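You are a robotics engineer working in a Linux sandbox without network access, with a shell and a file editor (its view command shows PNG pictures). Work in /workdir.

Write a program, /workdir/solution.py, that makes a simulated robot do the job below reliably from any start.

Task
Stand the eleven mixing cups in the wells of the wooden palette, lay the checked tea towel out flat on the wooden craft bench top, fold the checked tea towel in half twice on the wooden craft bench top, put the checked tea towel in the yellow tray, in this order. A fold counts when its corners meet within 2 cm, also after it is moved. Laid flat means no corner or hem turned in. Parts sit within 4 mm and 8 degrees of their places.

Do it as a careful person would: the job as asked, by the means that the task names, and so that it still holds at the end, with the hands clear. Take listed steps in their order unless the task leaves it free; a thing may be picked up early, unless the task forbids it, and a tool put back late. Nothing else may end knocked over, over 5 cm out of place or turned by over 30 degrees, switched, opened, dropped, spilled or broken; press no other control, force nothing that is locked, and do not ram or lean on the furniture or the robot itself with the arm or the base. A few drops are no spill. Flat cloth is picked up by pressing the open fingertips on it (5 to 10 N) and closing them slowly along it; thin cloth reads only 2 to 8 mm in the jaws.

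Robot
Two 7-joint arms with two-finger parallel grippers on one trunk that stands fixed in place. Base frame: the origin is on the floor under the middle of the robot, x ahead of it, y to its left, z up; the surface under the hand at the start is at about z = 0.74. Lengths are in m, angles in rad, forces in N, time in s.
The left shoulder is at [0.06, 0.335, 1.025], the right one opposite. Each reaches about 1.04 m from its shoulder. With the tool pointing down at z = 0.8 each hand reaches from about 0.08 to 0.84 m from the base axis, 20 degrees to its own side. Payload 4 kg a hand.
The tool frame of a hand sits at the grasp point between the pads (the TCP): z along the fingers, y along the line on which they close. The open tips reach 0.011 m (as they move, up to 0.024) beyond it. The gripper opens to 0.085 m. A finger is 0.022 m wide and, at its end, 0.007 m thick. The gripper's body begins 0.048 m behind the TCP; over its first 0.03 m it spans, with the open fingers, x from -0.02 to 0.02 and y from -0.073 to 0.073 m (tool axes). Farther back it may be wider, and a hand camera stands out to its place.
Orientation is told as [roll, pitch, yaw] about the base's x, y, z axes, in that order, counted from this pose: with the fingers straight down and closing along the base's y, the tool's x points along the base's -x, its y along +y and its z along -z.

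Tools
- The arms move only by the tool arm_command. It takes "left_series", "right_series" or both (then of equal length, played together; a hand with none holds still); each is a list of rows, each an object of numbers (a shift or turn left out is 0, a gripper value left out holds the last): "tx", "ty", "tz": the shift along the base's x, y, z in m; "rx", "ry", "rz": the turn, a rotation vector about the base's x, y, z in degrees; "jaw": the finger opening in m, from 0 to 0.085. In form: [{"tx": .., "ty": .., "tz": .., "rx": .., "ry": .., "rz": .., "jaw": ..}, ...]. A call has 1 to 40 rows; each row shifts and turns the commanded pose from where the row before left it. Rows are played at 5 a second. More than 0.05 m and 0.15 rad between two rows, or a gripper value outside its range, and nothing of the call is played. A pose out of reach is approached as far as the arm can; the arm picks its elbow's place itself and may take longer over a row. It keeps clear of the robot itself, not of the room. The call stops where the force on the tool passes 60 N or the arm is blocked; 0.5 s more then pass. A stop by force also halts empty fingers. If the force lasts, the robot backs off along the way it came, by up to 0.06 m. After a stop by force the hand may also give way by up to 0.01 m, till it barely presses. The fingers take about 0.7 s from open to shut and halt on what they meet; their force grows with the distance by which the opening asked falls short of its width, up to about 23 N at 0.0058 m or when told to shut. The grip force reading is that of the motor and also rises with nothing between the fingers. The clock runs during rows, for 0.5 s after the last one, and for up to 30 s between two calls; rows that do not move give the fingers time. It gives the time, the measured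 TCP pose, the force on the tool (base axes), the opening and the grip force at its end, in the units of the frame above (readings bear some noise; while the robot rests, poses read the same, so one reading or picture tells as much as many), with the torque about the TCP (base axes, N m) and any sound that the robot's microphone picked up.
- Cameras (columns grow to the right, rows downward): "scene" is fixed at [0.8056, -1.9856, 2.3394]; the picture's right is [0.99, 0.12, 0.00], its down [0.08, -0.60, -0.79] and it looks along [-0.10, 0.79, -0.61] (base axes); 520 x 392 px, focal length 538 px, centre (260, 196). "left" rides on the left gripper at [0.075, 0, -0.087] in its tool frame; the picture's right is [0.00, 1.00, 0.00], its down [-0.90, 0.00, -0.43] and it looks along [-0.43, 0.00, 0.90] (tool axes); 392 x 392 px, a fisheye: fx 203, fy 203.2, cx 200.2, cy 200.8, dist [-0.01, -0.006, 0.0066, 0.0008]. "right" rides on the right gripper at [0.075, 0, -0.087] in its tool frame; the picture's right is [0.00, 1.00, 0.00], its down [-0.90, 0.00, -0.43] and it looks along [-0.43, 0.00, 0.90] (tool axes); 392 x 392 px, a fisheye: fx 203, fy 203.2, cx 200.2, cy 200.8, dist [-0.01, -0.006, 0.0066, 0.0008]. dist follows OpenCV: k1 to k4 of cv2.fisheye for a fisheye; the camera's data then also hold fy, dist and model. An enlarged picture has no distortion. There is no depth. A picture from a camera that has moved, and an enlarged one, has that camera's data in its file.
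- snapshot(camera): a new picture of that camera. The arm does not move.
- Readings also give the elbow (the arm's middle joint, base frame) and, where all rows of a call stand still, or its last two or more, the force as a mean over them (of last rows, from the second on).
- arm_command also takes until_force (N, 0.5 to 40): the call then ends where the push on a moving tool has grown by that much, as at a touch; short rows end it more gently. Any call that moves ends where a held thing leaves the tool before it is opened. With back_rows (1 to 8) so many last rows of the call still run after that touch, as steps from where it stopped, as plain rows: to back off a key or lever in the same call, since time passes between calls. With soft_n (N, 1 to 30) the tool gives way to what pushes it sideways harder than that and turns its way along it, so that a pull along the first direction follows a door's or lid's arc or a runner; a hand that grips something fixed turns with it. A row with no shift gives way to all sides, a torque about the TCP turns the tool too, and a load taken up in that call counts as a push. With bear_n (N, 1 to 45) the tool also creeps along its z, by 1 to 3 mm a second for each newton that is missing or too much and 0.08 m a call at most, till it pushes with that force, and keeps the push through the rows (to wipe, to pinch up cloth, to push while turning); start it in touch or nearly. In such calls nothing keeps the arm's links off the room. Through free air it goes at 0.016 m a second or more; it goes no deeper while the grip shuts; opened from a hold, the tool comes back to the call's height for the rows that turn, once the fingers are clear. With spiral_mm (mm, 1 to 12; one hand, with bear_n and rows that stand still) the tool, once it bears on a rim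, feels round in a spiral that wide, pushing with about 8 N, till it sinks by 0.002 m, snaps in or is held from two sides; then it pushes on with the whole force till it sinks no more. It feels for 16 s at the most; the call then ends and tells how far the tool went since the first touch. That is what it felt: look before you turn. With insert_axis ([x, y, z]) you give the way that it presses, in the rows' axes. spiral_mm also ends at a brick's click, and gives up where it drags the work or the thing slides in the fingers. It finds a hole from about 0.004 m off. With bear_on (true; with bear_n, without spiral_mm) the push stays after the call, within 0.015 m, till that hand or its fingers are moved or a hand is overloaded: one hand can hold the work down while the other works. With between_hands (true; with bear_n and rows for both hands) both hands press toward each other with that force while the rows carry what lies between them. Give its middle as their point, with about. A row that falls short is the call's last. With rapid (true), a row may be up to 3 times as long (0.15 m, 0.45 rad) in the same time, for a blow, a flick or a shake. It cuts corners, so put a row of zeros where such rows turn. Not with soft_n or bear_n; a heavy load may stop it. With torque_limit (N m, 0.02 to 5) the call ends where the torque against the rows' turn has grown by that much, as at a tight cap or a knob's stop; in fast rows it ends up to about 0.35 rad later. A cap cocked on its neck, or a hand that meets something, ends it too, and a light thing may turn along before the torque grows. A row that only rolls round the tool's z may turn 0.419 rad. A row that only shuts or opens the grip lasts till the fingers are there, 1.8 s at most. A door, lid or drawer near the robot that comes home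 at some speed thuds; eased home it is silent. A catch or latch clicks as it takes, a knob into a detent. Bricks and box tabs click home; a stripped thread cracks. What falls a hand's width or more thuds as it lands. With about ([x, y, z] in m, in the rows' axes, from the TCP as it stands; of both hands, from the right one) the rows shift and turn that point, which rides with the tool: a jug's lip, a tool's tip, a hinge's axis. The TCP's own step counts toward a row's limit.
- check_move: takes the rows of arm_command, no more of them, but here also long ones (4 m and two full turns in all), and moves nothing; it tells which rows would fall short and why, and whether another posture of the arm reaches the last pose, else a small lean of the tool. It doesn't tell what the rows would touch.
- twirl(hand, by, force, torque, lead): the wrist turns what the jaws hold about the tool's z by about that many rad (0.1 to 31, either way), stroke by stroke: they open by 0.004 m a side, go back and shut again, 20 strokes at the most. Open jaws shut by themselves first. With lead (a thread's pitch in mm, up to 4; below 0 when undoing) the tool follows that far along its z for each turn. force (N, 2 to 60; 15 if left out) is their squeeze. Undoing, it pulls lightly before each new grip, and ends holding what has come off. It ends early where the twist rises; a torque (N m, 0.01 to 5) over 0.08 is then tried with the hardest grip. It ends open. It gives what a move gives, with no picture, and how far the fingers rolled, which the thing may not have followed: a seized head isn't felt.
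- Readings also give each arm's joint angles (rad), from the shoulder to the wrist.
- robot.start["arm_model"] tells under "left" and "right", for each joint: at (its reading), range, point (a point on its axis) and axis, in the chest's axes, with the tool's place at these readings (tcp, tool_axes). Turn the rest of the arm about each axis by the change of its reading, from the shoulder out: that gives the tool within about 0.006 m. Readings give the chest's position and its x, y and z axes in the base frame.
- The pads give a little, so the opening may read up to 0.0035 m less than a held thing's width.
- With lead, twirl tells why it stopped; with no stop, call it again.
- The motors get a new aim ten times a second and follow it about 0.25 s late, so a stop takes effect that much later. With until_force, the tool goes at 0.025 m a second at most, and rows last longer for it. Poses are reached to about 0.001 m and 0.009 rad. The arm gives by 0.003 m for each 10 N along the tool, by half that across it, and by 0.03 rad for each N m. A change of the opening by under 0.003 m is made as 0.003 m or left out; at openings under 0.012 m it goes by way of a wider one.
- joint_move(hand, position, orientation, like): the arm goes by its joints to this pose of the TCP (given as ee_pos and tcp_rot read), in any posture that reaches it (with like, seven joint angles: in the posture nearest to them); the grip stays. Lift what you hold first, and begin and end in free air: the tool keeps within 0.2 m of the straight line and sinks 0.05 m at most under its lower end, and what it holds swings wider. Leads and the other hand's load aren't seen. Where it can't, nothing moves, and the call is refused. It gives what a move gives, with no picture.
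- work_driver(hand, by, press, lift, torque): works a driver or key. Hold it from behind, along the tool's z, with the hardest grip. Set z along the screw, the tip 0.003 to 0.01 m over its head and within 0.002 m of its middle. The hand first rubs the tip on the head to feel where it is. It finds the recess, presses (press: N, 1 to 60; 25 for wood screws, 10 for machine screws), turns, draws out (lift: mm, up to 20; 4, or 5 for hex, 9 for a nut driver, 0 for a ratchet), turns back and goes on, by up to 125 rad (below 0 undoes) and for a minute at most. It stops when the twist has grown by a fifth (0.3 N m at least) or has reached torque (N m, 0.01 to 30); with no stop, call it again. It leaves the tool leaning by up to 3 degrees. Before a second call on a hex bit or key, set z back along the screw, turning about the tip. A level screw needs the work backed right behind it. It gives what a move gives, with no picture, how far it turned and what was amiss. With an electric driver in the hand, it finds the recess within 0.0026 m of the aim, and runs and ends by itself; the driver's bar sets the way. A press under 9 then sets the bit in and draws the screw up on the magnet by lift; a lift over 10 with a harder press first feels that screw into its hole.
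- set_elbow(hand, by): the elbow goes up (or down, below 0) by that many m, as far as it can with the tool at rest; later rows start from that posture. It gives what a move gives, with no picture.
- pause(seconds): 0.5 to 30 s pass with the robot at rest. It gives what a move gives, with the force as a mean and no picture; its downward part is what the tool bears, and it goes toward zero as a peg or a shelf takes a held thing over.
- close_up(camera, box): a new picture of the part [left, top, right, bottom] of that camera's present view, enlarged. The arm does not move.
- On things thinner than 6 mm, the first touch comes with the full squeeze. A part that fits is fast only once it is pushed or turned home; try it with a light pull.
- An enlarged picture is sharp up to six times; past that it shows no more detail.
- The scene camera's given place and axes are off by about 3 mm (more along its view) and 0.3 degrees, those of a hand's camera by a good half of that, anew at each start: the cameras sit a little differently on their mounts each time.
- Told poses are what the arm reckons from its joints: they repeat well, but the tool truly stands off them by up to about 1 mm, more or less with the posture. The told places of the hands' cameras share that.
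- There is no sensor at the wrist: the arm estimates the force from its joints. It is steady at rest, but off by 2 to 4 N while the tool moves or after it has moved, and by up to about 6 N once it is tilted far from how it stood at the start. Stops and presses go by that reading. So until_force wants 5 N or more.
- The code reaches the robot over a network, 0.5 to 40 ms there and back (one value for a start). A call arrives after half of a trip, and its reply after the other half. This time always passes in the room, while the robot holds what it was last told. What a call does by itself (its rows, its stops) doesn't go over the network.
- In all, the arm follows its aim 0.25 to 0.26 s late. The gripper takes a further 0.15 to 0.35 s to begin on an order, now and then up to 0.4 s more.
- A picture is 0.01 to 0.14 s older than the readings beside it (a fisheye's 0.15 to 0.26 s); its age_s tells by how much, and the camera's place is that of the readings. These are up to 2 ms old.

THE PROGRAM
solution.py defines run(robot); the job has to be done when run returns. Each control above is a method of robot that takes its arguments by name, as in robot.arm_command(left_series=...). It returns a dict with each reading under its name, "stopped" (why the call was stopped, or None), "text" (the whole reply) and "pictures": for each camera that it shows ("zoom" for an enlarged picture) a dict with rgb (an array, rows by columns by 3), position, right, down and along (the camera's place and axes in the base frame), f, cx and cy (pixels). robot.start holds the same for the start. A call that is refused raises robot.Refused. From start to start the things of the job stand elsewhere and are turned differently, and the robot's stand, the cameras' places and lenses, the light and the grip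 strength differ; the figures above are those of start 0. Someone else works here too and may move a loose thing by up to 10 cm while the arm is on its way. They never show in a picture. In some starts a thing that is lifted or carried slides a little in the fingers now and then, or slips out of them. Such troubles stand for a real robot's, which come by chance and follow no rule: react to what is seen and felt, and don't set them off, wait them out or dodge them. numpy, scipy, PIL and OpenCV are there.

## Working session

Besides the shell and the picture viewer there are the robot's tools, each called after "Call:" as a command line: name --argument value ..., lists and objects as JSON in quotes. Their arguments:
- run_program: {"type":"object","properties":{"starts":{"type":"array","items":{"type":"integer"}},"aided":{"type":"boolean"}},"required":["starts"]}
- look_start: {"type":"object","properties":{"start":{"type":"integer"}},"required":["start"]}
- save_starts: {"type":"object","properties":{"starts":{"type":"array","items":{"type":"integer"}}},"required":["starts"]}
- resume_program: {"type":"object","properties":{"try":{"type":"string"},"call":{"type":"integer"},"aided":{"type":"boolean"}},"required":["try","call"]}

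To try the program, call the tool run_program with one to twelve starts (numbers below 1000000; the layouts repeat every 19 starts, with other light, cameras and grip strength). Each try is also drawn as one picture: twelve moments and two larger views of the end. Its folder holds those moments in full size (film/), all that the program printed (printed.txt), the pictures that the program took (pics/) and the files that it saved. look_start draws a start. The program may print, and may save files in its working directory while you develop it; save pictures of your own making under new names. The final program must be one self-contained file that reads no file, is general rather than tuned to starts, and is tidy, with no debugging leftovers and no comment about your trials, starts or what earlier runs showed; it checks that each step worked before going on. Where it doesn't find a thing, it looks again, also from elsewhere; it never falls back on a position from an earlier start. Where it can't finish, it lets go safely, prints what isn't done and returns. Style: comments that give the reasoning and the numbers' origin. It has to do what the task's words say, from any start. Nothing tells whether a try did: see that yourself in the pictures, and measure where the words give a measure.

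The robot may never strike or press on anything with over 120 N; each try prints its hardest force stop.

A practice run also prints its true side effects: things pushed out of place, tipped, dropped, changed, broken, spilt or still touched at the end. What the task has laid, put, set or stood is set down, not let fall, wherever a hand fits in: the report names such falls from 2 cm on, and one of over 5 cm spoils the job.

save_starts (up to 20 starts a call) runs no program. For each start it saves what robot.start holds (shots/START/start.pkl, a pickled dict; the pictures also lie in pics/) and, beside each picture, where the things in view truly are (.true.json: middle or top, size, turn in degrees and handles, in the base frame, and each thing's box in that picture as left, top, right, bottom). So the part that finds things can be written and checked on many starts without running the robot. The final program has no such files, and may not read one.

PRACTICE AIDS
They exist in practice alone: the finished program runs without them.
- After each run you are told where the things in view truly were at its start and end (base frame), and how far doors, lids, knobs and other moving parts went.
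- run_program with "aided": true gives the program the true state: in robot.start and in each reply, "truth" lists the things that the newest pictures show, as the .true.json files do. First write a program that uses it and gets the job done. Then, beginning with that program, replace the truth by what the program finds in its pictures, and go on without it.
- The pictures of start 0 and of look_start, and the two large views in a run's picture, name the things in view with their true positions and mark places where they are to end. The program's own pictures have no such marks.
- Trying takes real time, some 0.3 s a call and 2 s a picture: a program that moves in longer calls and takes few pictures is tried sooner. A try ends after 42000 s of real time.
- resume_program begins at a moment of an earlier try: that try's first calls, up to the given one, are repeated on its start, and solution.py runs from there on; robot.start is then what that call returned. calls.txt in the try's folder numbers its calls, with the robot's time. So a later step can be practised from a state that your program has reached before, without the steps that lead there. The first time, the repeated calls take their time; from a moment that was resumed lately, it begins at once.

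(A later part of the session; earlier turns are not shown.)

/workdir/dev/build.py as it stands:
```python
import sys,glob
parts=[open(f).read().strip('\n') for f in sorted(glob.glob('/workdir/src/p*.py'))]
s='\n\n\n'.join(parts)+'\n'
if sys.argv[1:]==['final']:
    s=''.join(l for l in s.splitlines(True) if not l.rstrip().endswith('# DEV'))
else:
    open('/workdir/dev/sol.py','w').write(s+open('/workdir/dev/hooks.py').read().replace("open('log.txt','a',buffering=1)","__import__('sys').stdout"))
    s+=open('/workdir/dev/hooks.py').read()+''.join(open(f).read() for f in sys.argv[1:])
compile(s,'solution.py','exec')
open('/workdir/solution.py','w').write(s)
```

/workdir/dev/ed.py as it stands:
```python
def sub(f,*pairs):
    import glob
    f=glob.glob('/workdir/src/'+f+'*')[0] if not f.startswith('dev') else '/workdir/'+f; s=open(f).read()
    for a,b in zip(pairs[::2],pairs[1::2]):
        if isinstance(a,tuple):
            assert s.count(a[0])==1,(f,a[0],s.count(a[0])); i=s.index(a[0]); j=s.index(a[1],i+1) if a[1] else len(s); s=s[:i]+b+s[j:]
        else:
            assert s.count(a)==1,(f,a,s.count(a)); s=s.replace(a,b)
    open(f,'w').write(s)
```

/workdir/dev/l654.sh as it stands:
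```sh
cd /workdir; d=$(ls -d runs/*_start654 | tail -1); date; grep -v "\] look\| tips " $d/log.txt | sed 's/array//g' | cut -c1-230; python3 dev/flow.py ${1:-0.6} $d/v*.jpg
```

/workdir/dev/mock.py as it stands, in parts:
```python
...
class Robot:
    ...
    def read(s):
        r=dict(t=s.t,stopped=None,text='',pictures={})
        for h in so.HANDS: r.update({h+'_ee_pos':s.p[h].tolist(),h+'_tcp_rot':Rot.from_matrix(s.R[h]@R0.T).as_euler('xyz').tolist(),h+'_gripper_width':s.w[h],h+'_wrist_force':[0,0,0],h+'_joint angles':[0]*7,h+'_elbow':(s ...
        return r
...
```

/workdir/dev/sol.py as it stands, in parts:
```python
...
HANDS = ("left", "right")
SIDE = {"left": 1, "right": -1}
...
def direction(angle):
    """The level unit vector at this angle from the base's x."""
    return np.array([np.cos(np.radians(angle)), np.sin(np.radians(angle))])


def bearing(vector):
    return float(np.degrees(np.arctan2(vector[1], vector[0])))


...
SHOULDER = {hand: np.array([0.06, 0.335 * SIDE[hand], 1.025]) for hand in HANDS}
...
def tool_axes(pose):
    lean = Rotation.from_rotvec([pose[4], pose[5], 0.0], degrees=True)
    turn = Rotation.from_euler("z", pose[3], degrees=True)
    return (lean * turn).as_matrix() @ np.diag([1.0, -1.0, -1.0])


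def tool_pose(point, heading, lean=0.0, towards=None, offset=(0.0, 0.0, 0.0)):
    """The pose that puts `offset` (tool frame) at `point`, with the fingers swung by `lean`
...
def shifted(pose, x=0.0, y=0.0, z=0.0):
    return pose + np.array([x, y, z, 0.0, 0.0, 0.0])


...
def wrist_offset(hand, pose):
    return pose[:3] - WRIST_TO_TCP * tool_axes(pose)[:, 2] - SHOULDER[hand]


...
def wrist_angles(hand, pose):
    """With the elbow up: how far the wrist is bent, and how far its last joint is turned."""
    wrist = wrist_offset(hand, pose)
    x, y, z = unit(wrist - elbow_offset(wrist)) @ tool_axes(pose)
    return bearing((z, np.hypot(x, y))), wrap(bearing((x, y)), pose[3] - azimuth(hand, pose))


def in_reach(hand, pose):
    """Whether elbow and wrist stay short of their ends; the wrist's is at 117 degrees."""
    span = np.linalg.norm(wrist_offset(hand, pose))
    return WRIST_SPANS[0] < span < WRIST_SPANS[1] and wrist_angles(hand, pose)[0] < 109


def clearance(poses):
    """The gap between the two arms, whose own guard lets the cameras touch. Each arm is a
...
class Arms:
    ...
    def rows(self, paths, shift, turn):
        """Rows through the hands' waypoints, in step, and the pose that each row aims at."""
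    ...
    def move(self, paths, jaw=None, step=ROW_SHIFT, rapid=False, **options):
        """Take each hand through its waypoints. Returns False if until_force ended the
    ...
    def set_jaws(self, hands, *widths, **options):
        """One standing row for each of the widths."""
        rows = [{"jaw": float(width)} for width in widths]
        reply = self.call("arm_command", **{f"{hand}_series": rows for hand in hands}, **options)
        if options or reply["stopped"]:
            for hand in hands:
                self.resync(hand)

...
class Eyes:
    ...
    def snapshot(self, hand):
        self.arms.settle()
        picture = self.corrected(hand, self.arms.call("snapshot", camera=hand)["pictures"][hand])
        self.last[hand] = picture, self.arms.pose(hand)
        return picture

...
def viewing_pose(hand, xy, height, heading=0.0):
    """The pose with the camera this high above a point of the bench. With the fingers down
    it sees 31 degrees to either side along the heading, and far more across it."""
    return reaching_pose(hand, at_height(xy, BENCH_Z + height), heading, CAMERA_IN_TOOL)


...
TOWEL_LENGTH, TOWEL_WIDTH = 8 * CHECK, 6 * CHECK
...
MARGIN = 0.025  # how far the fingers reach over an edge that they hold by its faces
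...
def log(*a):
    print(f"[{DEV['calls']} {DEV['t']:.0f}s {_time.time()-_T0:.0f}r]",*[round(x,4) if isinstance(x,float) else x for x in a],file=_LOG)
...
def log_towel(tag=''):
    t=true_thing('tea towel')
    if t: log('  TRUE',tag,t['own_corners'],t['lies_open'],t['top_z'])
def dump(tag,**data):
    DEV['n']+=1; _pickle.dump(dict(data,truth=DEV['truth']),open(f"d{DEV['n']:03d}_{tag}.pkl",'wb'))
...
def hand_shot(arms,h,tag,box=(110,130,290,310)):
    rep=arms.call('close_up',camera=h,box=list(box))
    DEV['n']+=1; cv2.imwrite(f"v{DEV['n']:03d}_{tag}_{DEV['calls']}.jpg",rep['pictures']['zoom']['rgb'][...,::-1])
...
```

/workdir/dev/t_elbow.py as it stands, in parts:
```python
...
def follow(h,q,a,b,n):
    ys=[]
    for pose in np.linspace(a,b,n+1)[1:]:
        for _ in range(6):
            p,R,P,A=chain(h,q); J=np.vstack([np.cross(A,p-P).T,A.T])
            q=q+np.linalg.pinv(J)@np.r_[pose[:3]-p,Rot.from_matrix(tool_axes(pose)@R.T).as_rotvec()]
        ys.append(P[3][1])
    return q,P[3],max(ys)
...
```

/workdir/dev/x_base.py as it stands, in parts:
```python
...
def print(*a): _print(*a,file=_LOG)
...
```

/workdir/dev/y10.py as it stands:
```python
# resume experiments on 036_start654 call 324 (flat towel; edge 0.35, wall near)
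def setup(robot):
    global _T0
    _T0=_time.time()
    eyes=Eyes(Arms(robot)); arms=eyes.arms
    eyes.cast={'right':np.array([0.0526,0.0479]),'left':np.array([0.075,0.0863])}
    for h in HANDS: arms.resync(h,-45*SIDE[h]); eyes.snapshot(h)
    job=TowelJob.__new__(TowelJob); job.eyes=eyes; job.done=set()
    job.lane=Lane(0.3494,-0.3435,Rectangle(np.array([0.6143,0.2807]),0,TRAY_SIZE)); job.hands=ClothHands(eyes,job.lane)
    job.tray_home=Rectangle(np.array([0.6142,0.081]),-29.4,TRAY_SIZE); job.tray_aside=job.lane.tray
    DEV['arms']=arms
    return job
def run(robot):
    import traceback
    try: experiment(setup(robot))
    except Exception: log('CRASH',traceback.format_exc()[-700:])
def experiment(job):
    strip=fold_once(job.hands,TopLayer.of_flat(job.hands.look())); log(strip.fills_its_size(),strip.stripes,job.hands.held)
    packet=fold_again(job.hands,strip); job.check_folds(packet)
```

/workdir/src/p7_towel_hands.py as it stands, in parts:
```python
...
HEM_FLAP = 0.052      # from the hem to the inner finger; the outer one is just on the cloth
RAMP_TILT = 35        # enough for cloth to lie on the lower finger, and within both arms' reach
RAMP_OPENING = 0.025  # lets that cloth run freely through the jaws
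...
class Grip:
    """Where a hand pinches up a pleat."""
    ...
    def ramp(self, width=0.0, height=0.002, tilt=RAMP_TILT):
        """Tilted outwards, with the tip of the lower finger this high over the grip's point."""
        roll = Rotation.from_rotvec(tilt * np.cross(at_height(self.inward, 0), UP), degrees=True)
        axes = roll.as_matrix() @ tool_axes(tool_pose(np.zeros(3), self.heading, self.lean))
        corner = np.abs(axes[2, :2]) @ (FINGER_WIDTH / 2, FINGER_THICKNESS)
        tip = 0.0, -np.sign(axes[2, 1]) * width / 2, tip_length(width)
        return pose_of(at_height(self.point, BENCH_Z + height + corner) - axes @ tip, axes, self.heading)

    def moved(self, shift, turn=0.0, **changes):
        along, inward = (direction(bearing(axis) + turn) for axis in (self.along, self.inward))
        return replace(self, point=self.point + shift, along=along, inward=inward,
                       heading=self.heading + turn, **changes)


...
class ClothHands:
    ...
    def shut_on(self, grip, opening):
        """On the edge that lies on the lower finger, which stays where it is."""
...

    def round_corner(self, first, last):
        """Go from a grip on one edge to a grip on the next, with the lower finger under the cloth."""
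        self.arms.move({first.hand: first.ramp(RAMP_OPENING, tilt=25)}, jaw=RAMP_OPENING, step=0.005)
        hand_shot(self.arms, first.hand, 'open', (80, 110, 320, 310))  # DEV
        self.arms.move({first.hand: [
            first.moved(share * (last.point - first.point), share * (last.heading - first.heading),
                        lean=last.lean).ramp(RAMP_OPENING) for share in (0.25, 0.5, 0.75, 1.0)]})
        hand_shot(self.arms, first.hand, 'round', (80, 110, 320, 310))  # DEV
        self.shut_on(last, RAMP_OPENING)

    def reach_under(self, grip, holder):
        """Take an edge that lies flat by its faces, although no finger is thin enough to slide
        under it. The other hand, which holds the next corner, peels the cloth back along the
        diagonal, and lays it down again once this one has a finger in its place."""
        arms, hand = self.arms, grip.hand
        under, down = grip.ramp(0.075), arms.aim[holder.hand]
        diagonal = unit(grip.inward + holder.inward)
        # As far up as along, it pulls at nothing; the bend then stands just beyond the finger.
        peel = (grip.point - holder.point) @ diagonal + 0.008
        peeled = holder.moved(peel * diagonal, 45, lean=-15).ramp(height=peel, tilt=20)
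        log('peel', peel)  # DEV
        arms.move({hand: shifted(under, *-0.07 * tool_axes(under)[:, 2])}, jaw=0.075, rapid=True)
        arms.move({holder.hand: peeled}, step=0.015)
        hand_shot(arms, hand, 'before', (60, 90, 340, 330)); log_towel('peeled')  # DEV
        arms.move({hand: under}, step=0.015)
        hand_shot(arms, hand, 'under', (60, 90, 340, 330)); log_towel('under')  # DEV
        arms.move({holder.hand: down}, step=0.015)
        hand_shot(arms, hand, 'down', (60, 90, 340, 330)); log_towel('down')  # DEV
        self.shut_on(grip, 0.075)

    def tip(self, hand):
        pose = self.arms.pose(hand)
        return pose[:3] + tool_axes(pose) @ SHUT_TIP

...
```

```bash
cd /workdir && python3 - <<'E'
import sys; sys.path.insert(0,'dev')
from ed import sub
sub('p1','''            width = jaw.get(hand) if isinstance(jaw, dict) else jaw
            if width is not None:
                rows[hand][0]["jaw"] = float(width)
''','''            widths = jaw.get(hand, ()) if isinstance(jaw, dict) else jaw
            for row, width in zip(rows[hand], np.atleast_1d(widths)):
                row["jaw"] = float(width)
''','def move(self, paths, jaw=None,','def move(self, paths, jaw=(),')
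sub('p7',('''        """On the edge that lies on the lower finger''','        self.arms.set_jaws([grip.hand], 0)'),
'''        """On the edge that lies on the lower finger, which stays where it is. The jaws follow
        later than the arm, so they are told a row earlier."""
        widths = np.linspace(opening, 0, round(opening / 0.005) + 1)
        self.arms.move({grip.hand: [grip.ramp(width) for width in widths]}, jaw=widths[1:])
''',
'''        self.arms.move({first.hand: first.ramp(RAMP_OPENING, tilt=25)}, jaw=RAMP_OPENING, step=0.005)
''','''        self.arms.move({first.hand: first.ramp(RAMP_OPENING, tilt=25)}, jaw=RAMP_OPENING, step=0.005)
''')
sub('p8',('    on_ridge = Grip("left"','    # The half that hung'),
'''    hands.held["left"] = Grip("left", hands.tip("left")[:2], direction(-90), -way, 0.0,
                              heading=-90, lean=ridge.grips[0].lean)
''',
('    far = hands.held["left"]','    # On a triangular path'),
'''    holder = hands.held["left"]
    places = holder.point @ away - 0.015, np.percentile(u, 10) + MARGIN + 0.003
    # Where the layers differ a little, their outermost hems are to meet.
    hems = [np.percentile(v[np.abs(u - place) < 0.012], [15, 85]) for place in places]
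    near = Grip("right", (places[1], hems[1][1] - MARGIN) @ strip.axes, -away, -left, 0.0,
                heading=bearing(away) + 180, lean=-10)
    far = holder.moved(0.0, 90, lean=0)
    goals = [far.point - (TOWEL_WIDTH - 2 * 0.04) * left, (places[1], hems[1][0] + MARGIN) @ strip.axes]
    log('== fold 2', far.point, near.point, goals, hems)  # DEV
    hands.reach_under(near, holder)
    hands.round_corner(holder, far)
    dump('held', pictures=[hands.eyes.snapshot(h) for h in HANDS])  # DEV
''',
"log_towel('top'); paths","log_towel('top'); dump('top', pictures=[hands.eyes.snapshot(h) for h in HANDS]); hand_shot(hands.arms, 'left', 'top', (20, 40, 380, 330)); paths",
'MARGIN = 0.025 ','MARGIN = 0.03 ')
E
cat dev/t_cl.py | head -40; grep -n "jaw=None\|jaw is None" src/*
```

```text
import sys,os; sys.path.insert(0,'/workdir/dev'); os.chdir('/tmp')
from t_elbow import *
def go(h,path,tag):
    s=SIDE[h]; q=np.array([0,0.2,0,1.6,0,1.3,0.]); a=tool_pose([0.42,0.335*s,1.08],0)
    for n,b in path:
        q,e,m=follow(h,q,a,b,12); a=b
        print(tag,h[0],n.ljust(8),'span %.3f'%np.linalg.norm(wrist_offset(h,b)),'wrist',(SHOULDER[h]+wrist_offset(h,b)).round(2),'ang',np.round(wrist_angles(h,b)),'q',q.round(1),'elbow',e.round(2),round(m,2))
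for x0,yc in((0.375,0.015),):
    xe=x0+0.195; yl=yc+0.146
    L0=Grip('left',np.array([xe-0.016,yl-0.04]),direction(-90),direction(180),0,heading=-90,lean=0)
    L1=L0.moved([-0.009,0.015],90,lean=0)
    R=Grip('right',np.array([x0+0.03,yl-0.025]),direction(180),direction(-90),0,heading=180,lean=-5)
    Rb=R.moved(L1.point-R.point-[0.055,0],lean=-25); Lr=L1.moved([0,-0.02],lean=-15)
    fl=lambda g:[(f'f{s}',g.moved([0,-0.243*s]).ramp(0,z,t)) for s,z,t in((0.1,0.035,30),(0.5,0.13,0),(0.9,0.035,-15),(1,0.008,-15),(1.12,0.03,-5))]
    PL=[('lift',L0.moved([-0.28,0]).ramp(0,0.21,20)),('laid',L0.ramp(0,0.018,20)),('ramp',L0.ramp(0,0.002,27))]+[(f'p{t}',L0.moved([0,0],t).ramp(0.025)) for t in(30,60)]+[('corner',L1.ramp()),('raised',Lr.ramp(0,0.035))]+fl(L1)
    PR=[('view',viewing_pose('right',(x0+0.1,yc),0.35,90)),('beside',Rb.ramp(0.06)),('corner',R.ramp())]+fl(R)
    go('left',PL,''); go('right',PR,'')
    print(clearance(dict(left=Lr.ramp(0,0.035),right=Rb.ramp(0.06))),clearance(dict(left=L1.ramp(),right=PR[0][1])),[round(clearance(dict(left=a[1],right=b[1])),3) for a,b in zip(fl(L1),fl(R))])
```

```bash
cd /workdir && python3 dev/build.py dev/y10.py && cat > dev/t_cl2.py <<'E'
import sys,os; sys.path.insert(0,'/workdir/dev'); os.chdir('/tmp')
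from t_elbow import *
def go(h,path,tag):
    s=SIDE[h]; q=np.array([0,0.2,0,1.6,0,1.3,0.]); a=tool_pose([0.42,0.335*s,1.08],0)
    for n,b in path:
        q,e,m=follow(h,q,a,b,12); a=b
        print(tag,h[0],n.ljust(8),'span %.3f'%np.linalg.norm(wrist_offset(h,b)),'wrist',(SHOULDER[h]+wrist_offset(h,b)).round(2),'ang',np.round(wrist_angles(h,b)),'q',q.round(1),'elbow',e.round(2),round(m,2))
x0,yc=0.373,0.004
xe=x0+0.195; yl=yc+0.146
L0=Grip('left',np.array([xe-0.016,yl-0.04]),direction(-90),direction(180),0,heading=-90,lean=10)
R=Grip('right',np.array([x0+0.033,yl-0.03]),direction(180),direction(-90),0,heading=180,lean=-10)
P=L0.moved([-0.074,-0.074],45,lean=-15).ramp(0,0.105,20); U=R.ramp(0.075); W=shifted(U,*-0.07*tool_axes(U)[:,2]); V=viewing_pose('right',(x0+0.1,yc),0.35,90)
go('left',[('laid',L0.ramp(0,0.006,20)),('peel',P)],''); go('right',[('view',V),('wait',W),('under',U),('shut',R.ramp())],'')
D=L0.ramp(0,0.006,20)
print([round(clearance(dict(left=D,right=r)),3) for r in np.linspace(V,W,6)],[round(clearance(dict(left=l,right=r)),3) for l in np.linspace(D,P,3) for r in (W,U)])
E
python3 dev/t_cl2.py | tail -8; N=22 python3 dev/mock.py 654 exp | grep -v TRUE
```

```text
 l laid     span 0.628 wrist [0.66 0.17 1.06] ang [ 74. -79.] q [ 0.1  1.1 -0.4  1.1  0.1  1.3  1.2] elbow [0.43 0.3  1.22] 0.34
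 l peel     span 0.637 wrist [0.62 0.05 1.15] ang [ 88. -24.] q [ 0.4  0.9 -0.2  1.1 -0.1  1.5  0.3] elbow [0.38 0.21 1.28] 0.29
 r view     span 0.569 wrist [ 0.47 -0.07  1.31] ang [74. 57.] q [ 0.3  0.5 -0.4  1.4  0.2  1.3  0.9] elbow [ 0.25 -0.27  1.4 ] -0.27
 r wait     span 0.707 wrist [0.34 0.31 1.09] ang [105. 117.] q [ 1.1  1.3 -0.5  0.6  0.8  1.9  1.9] elbow [0.26 0.01 1.16] 0.01
 r under    span 0.673 wrist [0.35 0.27 1.03] ang [ 91. 113.] q [ 1.   1.2 -0.5  0.9  0.8  1.7  1.8] elbow [ 0.29 -0.01  1.16] 0.01
 r shut     span 0.705 wrist [0.35 0.31 1.02] ang [ 98. 115.] q [ 1.   1.4 -0.5  0.6  0.8  1.8  1.9] elbow [0.27 0.02 1.12] 0.02
[0.146, 0.127, 0.057, -0.005, -0.032, -0.024] [-0.024, 0.026, -0.01, 0.034, -0.002, 0.038]
[41 69s 24r] shut left 0.003 [0 0 0]
[63 81s 40r] look [([0.371, -0.004], 1, 0.05), ([0.568, -0.142], 1, 0.05), ([0.376, -0.149], 2, 0.06), ([0.563, 0.002], 0, 0.07)] hems [3.0, 4.0, 3.0, 4.0, 3.0, 4.0, 3.0,
[63 81s 41r]   layers [[2.0, 2.0], [-14.0, -14.0], [-14.0, -14.0]]
[63 81s 41r] RESULT est 21.5
[63 81s 41r] RESULT [147. 195. 245.] share 0.242 body [-2. -3.] box [-2. -3.]
[63 81s 41r]   layers [[2.0, 2.0], [-14.0, -14.0], [-14.0, -14.0]]
[63 81s 41r] CRASH Traceback (most recent call last):
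  File "/workdir/solution.py", line 2333, in run
    try: experiment(setup(robot))
         ~~~~~~~~~~^^^^^^^^^^^^^^
  File "/workdir/solution.py", line 2337, in experiment
    packet=fold_again(job.hands,strip); job.check_folds(packet)
                                        ~~~~~~~~~~~~~~~^^^^^^^^
  File "/workdir/solution.py", line 2157, in check_folds
    raise Trouble("the corners of the folded towel do not meet")
solution.Trouble: the corners of the folded towel do not meet

mock time 81.40000000000003
```

```bash
cd /workdir && cat >> dev/t_cl2.py <<'E'
print('---')
c=lambda l,r: round(clearance(dict(left=l,right=r)),3)
for yc in(0.0,0.012,-0.03):
  for lean in(-10,0,10):
    for tilt in(25,35):
        yl=yc+0.146; L0=replace(L0,point=np.array([xe-0.016,yl-0.04])); R=replace(R,point=np.array([x0+0.033,yl-0.03]),lean=lean)
        D=L0.ramp(0,0.006,20); P=L0.moved([-0.074,-0.074],45,lean=-15).ramp(0,0.105,20)
        U=R.ramp(0.075,tilt=tilt); S=R.ramp(tilt=tilt); W=R.moved([0,0.035]).ramp(0.075,0.02,15)
        piv=[L0.ramp(0.025,tilt=25)]+[L0.moved(0,t,lean=0).ramp(0.025) for t in(22,45,67,90)]+[L0.moved(0,90,lean=0).ramp()]
        print(yc,lean,tilt,'to wait',min(c(D,r) for r in np.linspace(V,W,8)),'peel',min(c(l,W) for l in np.linspace(D,P,4)),'back',min(c(l,U) for l in np.linspace(D,P,4)),'shut',c(D,S),'pivot',[c(l,S) for l in piv],in_reach('right',S))
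E
python3 dev/t_cl2.py | sed -n '/---/,$p'
```

```text
---
0.0 -10 25 to wait 0.027 peel 0.027 back 0.036 shut 0.022 pivot [0.012, -0.014, 0.025, 0.058, 0.069, 0.069] True
0.0 -10 35 to wait 0.027 peel 0.027 back 0.026 shut 0.03 pivot [0.019, -0.01, 0.029, 0.057, 0.07, 0.069] True
0.0 0 25 to wait 0.018 peel 0.036 back 0.049 shut 0.041 pivot [0.029, -0.006, 0.042, 0.058, 0.028, 0.029] True
0.0 0 35 to wait 0.018 peel 0.036 back 0.047 shut 0.063 pivot [0.051, 0.013, 0.057, 0.07, 0.039, 0.035] False
0.0 10 25 to wait -0.008 peel 0.006 back 0.031 shut 0.042 pivot [0.036, 0.01, 0.027, 0.018, -0.016, -0.013] True
0.0 10 35 to wait -0.008 peel 0.006 back 0.048 shut 0.073 pivot [0.068, 0.041, 0.056, 0.036, -0.008, -0.012] False
0.012 -10 25 to wait 0.024 peel 0.024 back 0.034 shut 0.022 pivot [0.011, -0.015, 0.023, 0.055, 0.069, 0.069] True
0.012 -10 35 to wait 0.024 peel 0.024 back 0.026 shut 0.033 pivot [0.023, -0.007, 0.03, 0.058, 0.07, 0.069] True
0.012 0 25 to wait 0.019 peel 0.037 back 0.049 shut 0.042 pivot [0.03, -0.004, 0.041, 0.058, 0.028, 0.029] True
0.012 0 35 to wait 0.019 peel 0.037 back 0.05 shut 0.074 pivot [0.062, 0.025, 0.064, 0.07, 0.039, 0.035] False
0.012 10 25 to wait -0.007 peel 0.007 back 0.032 shut 0.046 pivot [0.04, 0.015, 0.027, 0.018, -0.016, -0.013] False
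0.012 10 35 to wait -0.007 peel 0.007 back 0.048 shut 0.073 pivot [0.068, 0.043, 0.058, 0.037, -0.008, -0.012] False
-0.03 -10 25 to wait 0.035 peel 0.03 back 0.038 shut 0.025 pivot [0.015, -0.013, 0.033, 0.065, 0.069, 0.069] True
-0.03 -10 35 to wait 0.035 peel 0.03 back 0.028 shut 0.024 pivot [0.013, -0.014, 0.028, 0.06, 0.07, 0.069] True
-0.03 0 25 to wait 0.017 peel 0.03 back 0.046 shut 0.038 pivot [0.025, -0.008, 0.044, 0.058, 0.028, 0.03] True
-0.03 0 35 to wait 0.017 peel 0.03 back 0.043 shut 0.045 pivot [0.033, -0.001, 0.046, 0.07, 0.038, 0.035] True
-0.03 10 25 to wait -0.008 peel 0.004 back 0.025 shut 0.032 pivot [0.026, -0.0, 0.025, 0.018, -0.015, -0.012] True
-0.03 10 35 to wait -0.008 peel 0.004 back 0.045 shut 0.072 pivot [0.065, 0.029, 0.052, 0.034, -0.008, -0.013] False
```

```bash
cd /workdir && python3 - <<'E'
s=open('dev/t_cl2.py').read()
s=s.replace("for lean in(-10,0,10):","for lean in(-5,0):").replace("for tilt in(25,35):","for tilt in(30,):").replace("piv=[L0.ramp(0.025,tilt=25)]+[L0.moved(0,t,lean=0).ramp(0.025) for t in(22,45,67,90)]+[L0.moved(0,90,lean=0).ramp()]","piv=[L0.ramp(0.025,tilt=22)]+[L0.moved(0,t,lean=10-t/9).ramp(0.025,tilt=22+13*t/90) for t in(22,45,67,90)]+[L0.moved(0,90,lean=0).ramp()]")
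open('dev/t_cl2.py','w').write(s)
E
python3 dev/t_cl2.py | sed -n '/---/,$p'
```

```text
---
0.0 -5 30 to wait 0.032 peel 0.032 back 0.035 shut 0.033 pivot [0.032, 0.043, 0.058, 0.072, 0.055, 0.053] True
0.0 0 30 to wait 0.018 peel 0.036 back 0.045 shut 0.046 pivot [0.045, 0.056, 0.071, 0.061, 0.03, 0.028] True
0.012 -5 30 to wait 0.031 peel 0.031 back 0.035 shut 0.035 pivot [0.034, 0.044, 0.058, 0.072, 0.055, 0.053] True
0.012 0 30 to wait 0.019 peel 0.037 back 0.045 shut 0.051 pivot [0.05, 0.06, 0.071, 0.061, 0.03, 0.028] True
-0.03 -5 30 to wait 0.032 peel 0.035 back 0.036 shut 0.028 pivot [0.027, 0.041, 0.059, 0.072, 0.055, 0.053] True
-0.03 0 30 to wait 0.017 peel 0.03 back 0.043 shut 0.039 pivot [0.039, 0.052, 0.07, 0.059, 0.029, 0.028] True
```

```bash
cd /workdir && python3 - <<'E'
import sys; sys.path.insert(0,'dev')
from ed import sub
sub('p7','RAMP_TILT = 35 ','RAMP_TILT = 30 ',
('    def round_corner(self','    def reach_under'),'''    def round_corner(self, first, last):
        """Go from a grip on one edge to a grip on the next, with the lower finger under the cloth."""
        path = [first.moved(share * (last.point - first.point), share * (last.heading - first.heading),
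                            lean=first.lean + share * (last.lean - first.lean))
                .ramp(RAMP_OPENING, tilt=RAMP_TILT - 8 * (1 - share)) for share in np.linspace(0, 1, 5)]
        self.arms.move({first.hand: path[0]}, jaw=RAMP_OPENING, step=0.005)
        hand_shot(self.arms, first.hand, 'open', (80, 110, 320, 310)); log_towel('open')  # DEV
        self.arms.move({first.hand: path[1:]})
        hand_shot(self.arms, first.hand, 'round', (80, 110, 320, 310)); log_towel('round')  # DEV
        self.shut_on(last, RAMP_OPENING)

''',
"arms.move({hand: shifted(under, *-0.07 * tool_axes(under)[:, 2])}, jaw=0.075, rapid=True)",
'''waiting = grip.moved(-(MARGIN + 0.005) * grip.inward).ramp(0.075, 0.028, 15)
        arms.move({hand: waiting}, jaw=0.075)''',
"arms.move({hand: under}, step=0.015)","arms.move({hand: [grip.moved(-0.015 * grip.inward).ramp(0.075, 0.018, 22), under]}, step=0.015)",
"RAMP_TILT = 30 ","MARGIN = 0.03         # how far the fingers reach over an edge that they hold by its faces\nRAMP_TILT = 30 ")
sub('p8',"MARGIN = 0.03  # how far the fingers reach over an edge that they hold by its faces\n","","+ 180, lean=-10)","+ 180, lean=-5)")
E
python3 dev/build.py dev/y10.py && N=22 python3 dev/mock.py 654 exp | grep -v TRUE | head -3
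```

```text
[41 68s 22r] shut left 0.003 [0 0 0]
[63 80s 40r] look [([0.371, -0.004], 1, 0.05), ([0.568, -0.142], 1, 0.05), ([0.376, -0.149], 2, 0.06), ([0.563, 0.002], 0, 0.07)] hems [3.0, 4.0, 3.0, 4.0, 3.0, 4.0, 3.0,
[63 80s 40r]   layers [[2.0, 2.0], [-14.0, -14.0], [-14.0, -14.0]]
```

Call:
resume_program --try "036_start654" --call 324 --aided true

```text
start 654: the program ran to its end; ended at 505 s after 65 calls; force stops 0; side effects: towel tray was pushed out of place; picture: runs/042_start654/film.png
truly, at the start (base frame, m): mixing cup middle [0.413, -0.396, 0.764], turned -87.0 degrees; mixing cup middle [0.418, -0.447, 0.764], turned -90.0 degrees; mixing cup middle [0.418, -0.513, 0.764], turned -90.0 degrees; mixing cup middle [0.418, -0.579, 0.764], turned -90.0 degrees; mixing cup middle [0.474, -0.414, 0.764], turned -90.0 degrees; mixing cup middle [0.474, -0.48, 0.764], turned -90.0 degrees; mixing cup middle [0.474, -0.546, 0.764], turned -90.0 degrees; mixing cup middle [0.539, -0.359, 0.764], turned 171.0 degrees; mixing cup middle [0.534, -0.467, 0.764], turned -54.0 degrees; mixing cup middle [0.469, -0.598, 0.764], turned -20.0 degrees; mixing cup middle [0.53, -0.579, 0.764], turned -90.0 degrees; checked tea towel middle [0.652, -0.197, 0.759], its own corners [[0.615, -0.238, 0.741], [0.587, -0.115, 0.741], [0.631, -0.101, 0.741], [0.739, -0.264, 0.741]], 32% lying open; wooden craft bench top top [0.745, -0.155, 0.74], turned -90.0 degrees; towel tray top [0.614, 0.079, 0.744], turned -119.0 degrees; yellow tray middle [0.614, 0.079, 0.752], turned -119.0 degrees; cup board middle [0.56, -0.48, 0.748], turned -90.0 degrees
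truly, at the end (base frame, m): mixing cup middle [0.603, -0.401, 0.769], turned -87.0 degrees; mixing cup middle [0.603, -0.557, 0.769], turned -44.0 degrees; mixing cup middle [0.602, -0.454, 0.769], turned -90.0 degrees; mixing cup middle [0.602, -0.506, 0.769], turned -90.0 degrees; mixing cup middle [0.698, -0.401, 0.769], turned -90.0 degrees; mixing cup middle [0.651, -0.532, 0.769], turned -90.0 degrees; mixing cup middle [0.651, -0.48, 0.769], turned -44.0 degrees; mixing cup middle [0.651, -0.428, 0.769], turned -20.0 degrees; checked tea towel middle [0.477, -0.067, 0.747], its own corners [[0.39, -0.078, 0.751], [0.483, 0.046, 0.744], [0.375, -0.139, 0.741], [0.371, -0.121, 0.745]], 27% lying open; wooden craft bench top top [0.745, -0.155, 0.74], turned -90.0 degrees; towel tray top [0.614, 0.278, 0.744], turned -90.0 degrees; yellow tray middle [0.614, 0.278, 0.752], turned -90.0 degrees; cup board middle [0.56, -0.48, 0.748], turned -90.0 degrees; wooden palette middle [0.65, -0.48, 0.758], turned -90.0 degrees
```

```bash
cd /workdir && sh dev/l654.sh 0.95 | tail -n +9
```

```text
[17 446s 240r]   TRUE carried [[0.374, 0.15, 0.741], [0.373, 0.144, 0.741], [0.377, -0.153, 0.741], [0.375, -0.141, 0.745]] 0.48 0.762
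[26 457s 336r]   TRUE  [[0.374, 0.15, 0.741], [0.373, 0.144, 0.741], [0.377, -0.153, 0.741], [0.375, -0.141, 0.745]] 0.5 0.762
[26 457s 336r] RESULT [ 6. 13.] share 0.493 body [-3. -0.] box [1. 7.]
[26 457s 336r] True [ 1. -1.] {'left': Grip(hand='left', point=([0.5534, 0.1053]), along=([ 0., -1.]), inward=([-1., -0.]), opening=0.0, flap=0.0, heading=-90, lean=10, top=0.0, travel=(0.0, 0.0))}
[26 457s 336r] == fold 2 [0.5534 0.1053] [0.4035 0.117 ] [([ 0.555 , -0.1075]), ([ 0.4053, -0.1209])] [([-0.151 ,  0.1401]), ([-0.1539,  0.144 ])]
[26 457s 336r] peel 0.1052
[29 464s 388r]   TRUE peeled [[0.401, 0.142, 0.741], [0.401, 0.138, 0.741], [0.377, -0.153, 0.741], [0.375, -0.141, 0.745]] 0.36 0.873
[31 465s 399r]   TRUE under [[0.401, 0.138, 0.742], [0.401, 0.135, 0.741], [0.377, -0.153, 0.741], [0.375, -0.141, 0.745]] 0.36 0.872
[33 468s 421r]   TRUE down [[0.4, 0.138, 0.742], [0.4, 0.135, 0.741], [0.377, -0.153, 0.741], [0.375, -0.141, 0.745]] 0.48 0.766
[35 472s 465r] shut right 0.0024 [-0.3 -1.3  2.9]
[36 472s 467r]   TRUE  [[0.395, 0.143, 0.744], [0.406, 0.147, 0.744], [0.372, -0.145, 0.741], [0.367, -0.126, 0.747]] 0.47 0.762
[38 474s 479r]   TRUE open [[0.395, 0.143, 0.743], [0.405, 0.147, 0.744], [0.372, -0.145, 0.741], [0.367, -0.126, 0.747]] 0.47 0.762
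[40 477s 523r]   TRUE round [[0.395, 0.143, 0.743], [0.405, 0.147, 0.744], [0.372, -0.145, 0.741], [0.367, -0.126, 0.747]] 0.46 0.765
[42 485s 594r] shut left 0.0032 [-1.4 -1.   4.2]
[43 485s 595r]   TRUE  [[0.395, 0.143, 0.743], [0.405, 0.147, 0.744], [0.378, -0.144, 0.741], [0.372, -0.126, 0.747]] 0.47 0.766
[48 489s 638r]   TRUE top [[0.4, 0.015, 0.829], [0.492, 0.082, 0.743], [0.377, -0.139, 0.741], [0.372, -0.12, 0.747]] 0.33 0.874
[55 492s 687r]   TRUE over [[0.403, -0.086, 0.761], [0.481, 0.048, 0.744], [0.376, -0.139, 0.741], [0.372, -0.121, 0.747]] 0.27 0.775
[57 498s 734r]   elbow right [ 0.0533 -0.1218 -0.0292]
[65 504s 754r]   TRUE  [[0.39, -0.078, 0.751], [0.483, 0.046, 0.744], [0.375, -0.139, 0.741], [0.371, -0.121, 0.745]] 0.27 0.78
[65 504s 754r]   layers [[2.0, 2.0], [8.0, 9.0], [8.0, 21.0]]
[65 504s 754r] RESULT est 20.4
[65 504s 754r] RESULT [ 19.  64. 214.] share 0.263 body [11. -6.] box [42.  5.]
[65 504s 754r] CRASH Traceback (most recent call last):
  File "solution.py", line 2335, in run
    try: experiment(setup(robot))
         ~~~~~~~~~~^^^^^^^^^^^^^^
  File "solution.py", line 2339, in experiment
    packet=fold_again(job.hands,strip); job.check_folds(packet)
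                                        ~~~~~~~~~~~~~~~^^^^^^^^
  File "solution.py", line 2159, in check_folds
    raise Trouble("the corners of the folded towel do not meet")
<run_path>.Trouble: the corners of the folded towel do not meet

(1122, 1889, 3)
```

View /workdir/view/m.jpg

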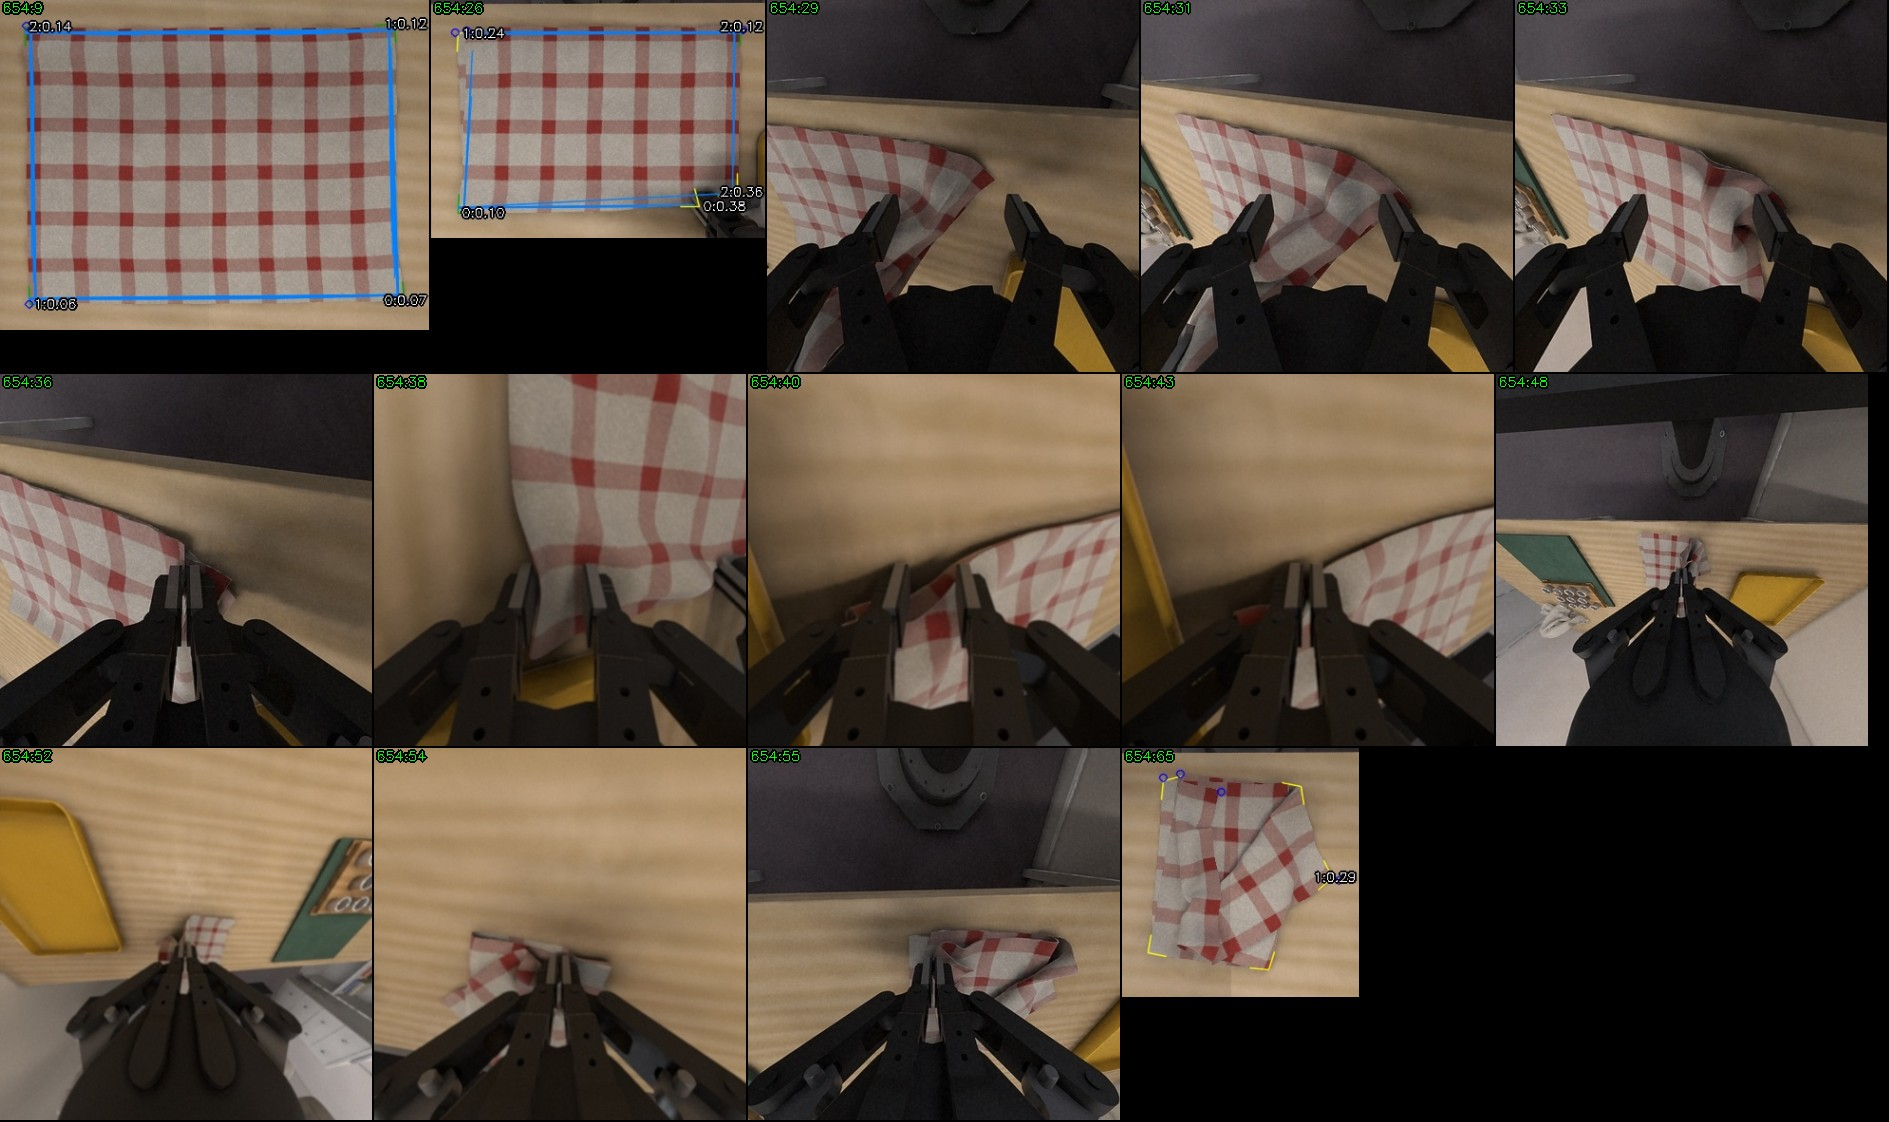

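```bash
cd /workdir; cp -r src src_bak10; cat dev/packets.py; cat dev/layers.py; python3 dev/layers.py 036 | cut -c1-200
```

```text
# collect folded views with truth -> /tmp/packets.pkl, and draw them
import sys; sys.path.insert(0,'/workdir/dev')
from sol import *
import pickle,glob
out=[]; seen=set()
for f in sorted(glob.glob('/workdir/runs/0*/d*_towel.pkl')):
    if int(f.split('/')[-2][:3])<12: continue
    d=pickle.load(open(f,'rb')); t=[t for t in d['truth'] if 'tea' in t['name']]
    if not t or t[0]['top_z']>0.785: continue
    C=np.array(t[0]['own_corners']); D=np.sort(np.linalg.norm(C[:,None]-C,axis=-1)[np.triu_indices(4,1)])
    kind='packet' if D[5]<0.08 else 'strip' if D[1]<0.05 and 0.25<D[2]<0.32 else None
    if not kind or C.tobytes() in seen: continue
    seen.add(C.tobytes()); tray=C[:,2].min()>0.7435
    z=CLOTH_Z+LAYER if kind=='strip' else TRAY_FLOOR_Z+4*LAYER if tray else CLOTH_Z+3*LAYER
    out.append(dict(name=f.split('/')[-2].replace('_start','/')+':'+f.split('/')[-1][1:4],kind=kind,tray=tray,C=C,gap=D[5] if kind=='packet' else D[1],args=([dict(p,cast=p.get('cast',(0,0))) for p in d['pictures']],d['low'],d['high'],d['edge_x'],z)))
pickle.dump(out,open('/tmp/packets.pkl','wb'))
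ims=[]
for o in out:
    if o['kind']!='packet' or int(o['name'][:3])<int(sys.argv[1]): continue
    v=TowelView(*o['args']); im=np.zeros((270,230,3),np.uint8); a=v.rgb[:270,:230,::-1]; im[:a.shape[0],:a.shape[1]]=a
    for c in o['C']: cv2.circle(im,tuple(int(x) for x in ((c[:2]-v.low)*1000)[::-1]),2,(255,0,0),1)
    body=np.sqrt(12*np.linalg.eigvalsh(np.cov(v.xy[v.cloth].T)))-sorted(PACKET_SIZE); box=np.sort(v.box.size)-sorted(PACKET_SIZE)
    cv2.putText(im,f"{o['name']}{'T'*int(o['tray'])} g{o['gap']*1000:.0f}",(60,12),0,0.45,(0,255,0),1)
    cv2.putText(im,f"{(body*1000).round()} {(box*1000).round()}",(10,262),0,0.45,(0,255,0),1); ims.append(im)
ims+=[ims[0]*0]*(-len(ims)%8)
cv2.imwrite('/workdir/view/m.jpg',np.vstack([np.hstack(ims[i:i+8]) for i in range(0,len(ims),8)])); print(len(out),len(ims))
# true corners of each packet relative to the top one, in layer order; with the pinch readings
import sys,glob,re,numpy as np
from numpy import array
np.set_printoptions(linewidth=200,suppress=True,legacy='1.25')
def C(l): return np.array(eval(l[l.index('[['):l.index(']]')+2]))
for d in sorted(sum((glob.glob(f'/workdir/runs/{r}_*') for r in sys.argv[1:]),[])):
    L=open(d+'/log.txt').read().splitlines()
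    for i,l in enumerate(L):
        if '== fold 2' not in l: continue
        s=C([x for x in L[:i] if 'TRUE' in x][-1]); k=max(np.argsort(s[:,1])[:2],key=lambda k:s[k,2]); o=[k,k^1,k^2,k^3]
        R=L[i+1:i+25]; R=R[:next((j for j,x in enumerate(R) if 'RESULT' in x or 'TROUBLE' in x),25)]
        T=[C(x)[o] for x in R if 'TRUE' in x]; P=[eval(x.split('pinched')[1]) for x in R if 'pinched' in x]; W=[eval(x.split('lifted')[1]) for x in R if 'lifted' in x]
        W+=[eval(x[x.rindex('['):]) for x in R if ' tips ' in x]
        if len(T)<3: continue
        far=np.argsort([-p[1][0] for p in P[0]]); f=lambda a:' '.join(f'{v*1000:3.0f}' for v in a)
        g=np.linalg.norm(T[-1][:,None]-T[-1],axis=-1).max()
        print(d[-12:].replace('_start','/'),l.split()[0][1:].rjust(3),f'g{g*1000:3.0f} w',' '.join('/'.join(f'{w[j]*1000:.1f}' for j in far) for w in [[p[2] for p in P[0]]]+W[:2]),'F','/'.join(f'{P[0][j][3][2]:2.0f}' for j in far),'| hang dz',f(T[0][1:,2]-T[0][0,2]),'| v',f(T[-1][1:,1]-T[-1][0,1]),'| u',f(T[-1][1:,0]-T[-1][0,0]))
036/648 446 g 31 w 5.1/3.5 2.7/3.5 2.7/3.5 F  8/10 | hang dz -20  -8  -4 | v -10   5  18 | u   3  -4 -11
036/649 360 g 16 w 6.5/5.3 3.2/4.3 3.2/4.3 F  8/12 | hang dz -17 -11  -9 | v  -9   3   7 | u  -3  -6  -6
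036/653 422 g 30 w 2.8/5.6 2.8/2.8 2.8/2.8 F  9/ 9 | hang dz  -7 -39  -6 | v  -5  12  15 | u  -2  22  -8
036/653 649 g 99 w 4.8/8.7 2.8/8.1 2.8/2.5 F  8/ 9 | hang dz -39 -33 -12 | v -36  35  -3 | u  50  93   6
036/654 344 g 35 w 4.4/4.4 4.0/4.4 4.0/4.4 F 10/ 9 | hang dz -24  -7  -6 | v -19   6  14 | u   3  -4  -9
036/654 570 g 23 w 4.0/5.2 4.0/4.8 4.0/4.8 F  9/10 | hang dz  -8 -12  -4 | v  -3   0  19 | u   3   3  -1
036/656 357 g 33 w 3.2/7.7 3.2/4.1 3.2/4.1 F  8/ 9 | hang dz  19  18  18 | v  16  32  22 | u  -6  -8  -9
036/656 484 g 34 w 4.4/6.0 4.4/3.2 4.4/3.2 F 10/ 8 | hang dz -14 -21  -3 | v  -9 -11  20 | u  13  12  -1
036/656 628 g 23 w 6.5/7.1 4.4/4.1 4.1/4.1 F  9/ 9 | hang dz -13 -19  -8 | v  -7 -10  12 | u   2   5   0
036/657 341 g 14 w 5.6/7.2 3.6/4.4 3.2/4.4 F  9/ 9 | hang dz  -7  -8  -5 | v   1   3  12 | u  -2   2  -3
036/657 658 g 47 w 6.4/3.2 3.2/3.2 3.2/3.2 F  9/10 | hang dz -33  -3  -4 | v -31   4  14 | u   9   2  -6
036/658 400 g 28 w 4.8/4.0 3.2/3.6 3.2/3.6 F  9/10 | hang dz  -3 -21  -8 | v   4 -12  13 | u  -1   9  -3
036/658 573 g 29 w 5.2/3.6 4.8/3.6 4.8/3.6 F  9/10 | hang dz -17  -9  -6 | v -12  -1  14 | u   5   7  -7
036/659 333 g 24 w 8.0/7.6 7.6/5.7 7.6/5.7 F  9/10 | hang dz  -1 -13   5 | v   0 -10  13 | u   6   2  -5
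036/661 486 g 17 w 3.2/6.1 3.2/3.5 3.2/3.5 F  9/ 8 | hang dz -19 -21 -19 | v -16 -13  -5 | u   5   1   0
036/662 342 g 30 w 4.8/7.2 3.2/4.0 3.2/3.6 F  9/ 9 | hang dz  -4 -35  -2 | v  -1   0  16 | u   5  16  -9
036/662 637 g 32 w 5.6/5.6 3.6/3.6 3.6/3.6 F  8/ 8 | hang dz -23  -7  -8 | v -14   5  13 | u   9  -1  -9
036/663 446 g 25 w 4.8/3.6 4.8/3.6 4.8/3.6 F  9/ 8 | hang dz   9  -3 -17 | v   5  14  -9 | u -13  -8   2
036/663 661 g 30 w 4.4/4.8 4.4/3.6 4.0/3.6 F  9/ 9 | hang dz -20   2  -8 | v -13   7  13 | u   5  -3 -10
```

```bash
cd /workdir && time python3 dev/packets.py 36
```

```text
116 32
real	0m11.286s
user	0m4.184s
sys	0m4.395s
```

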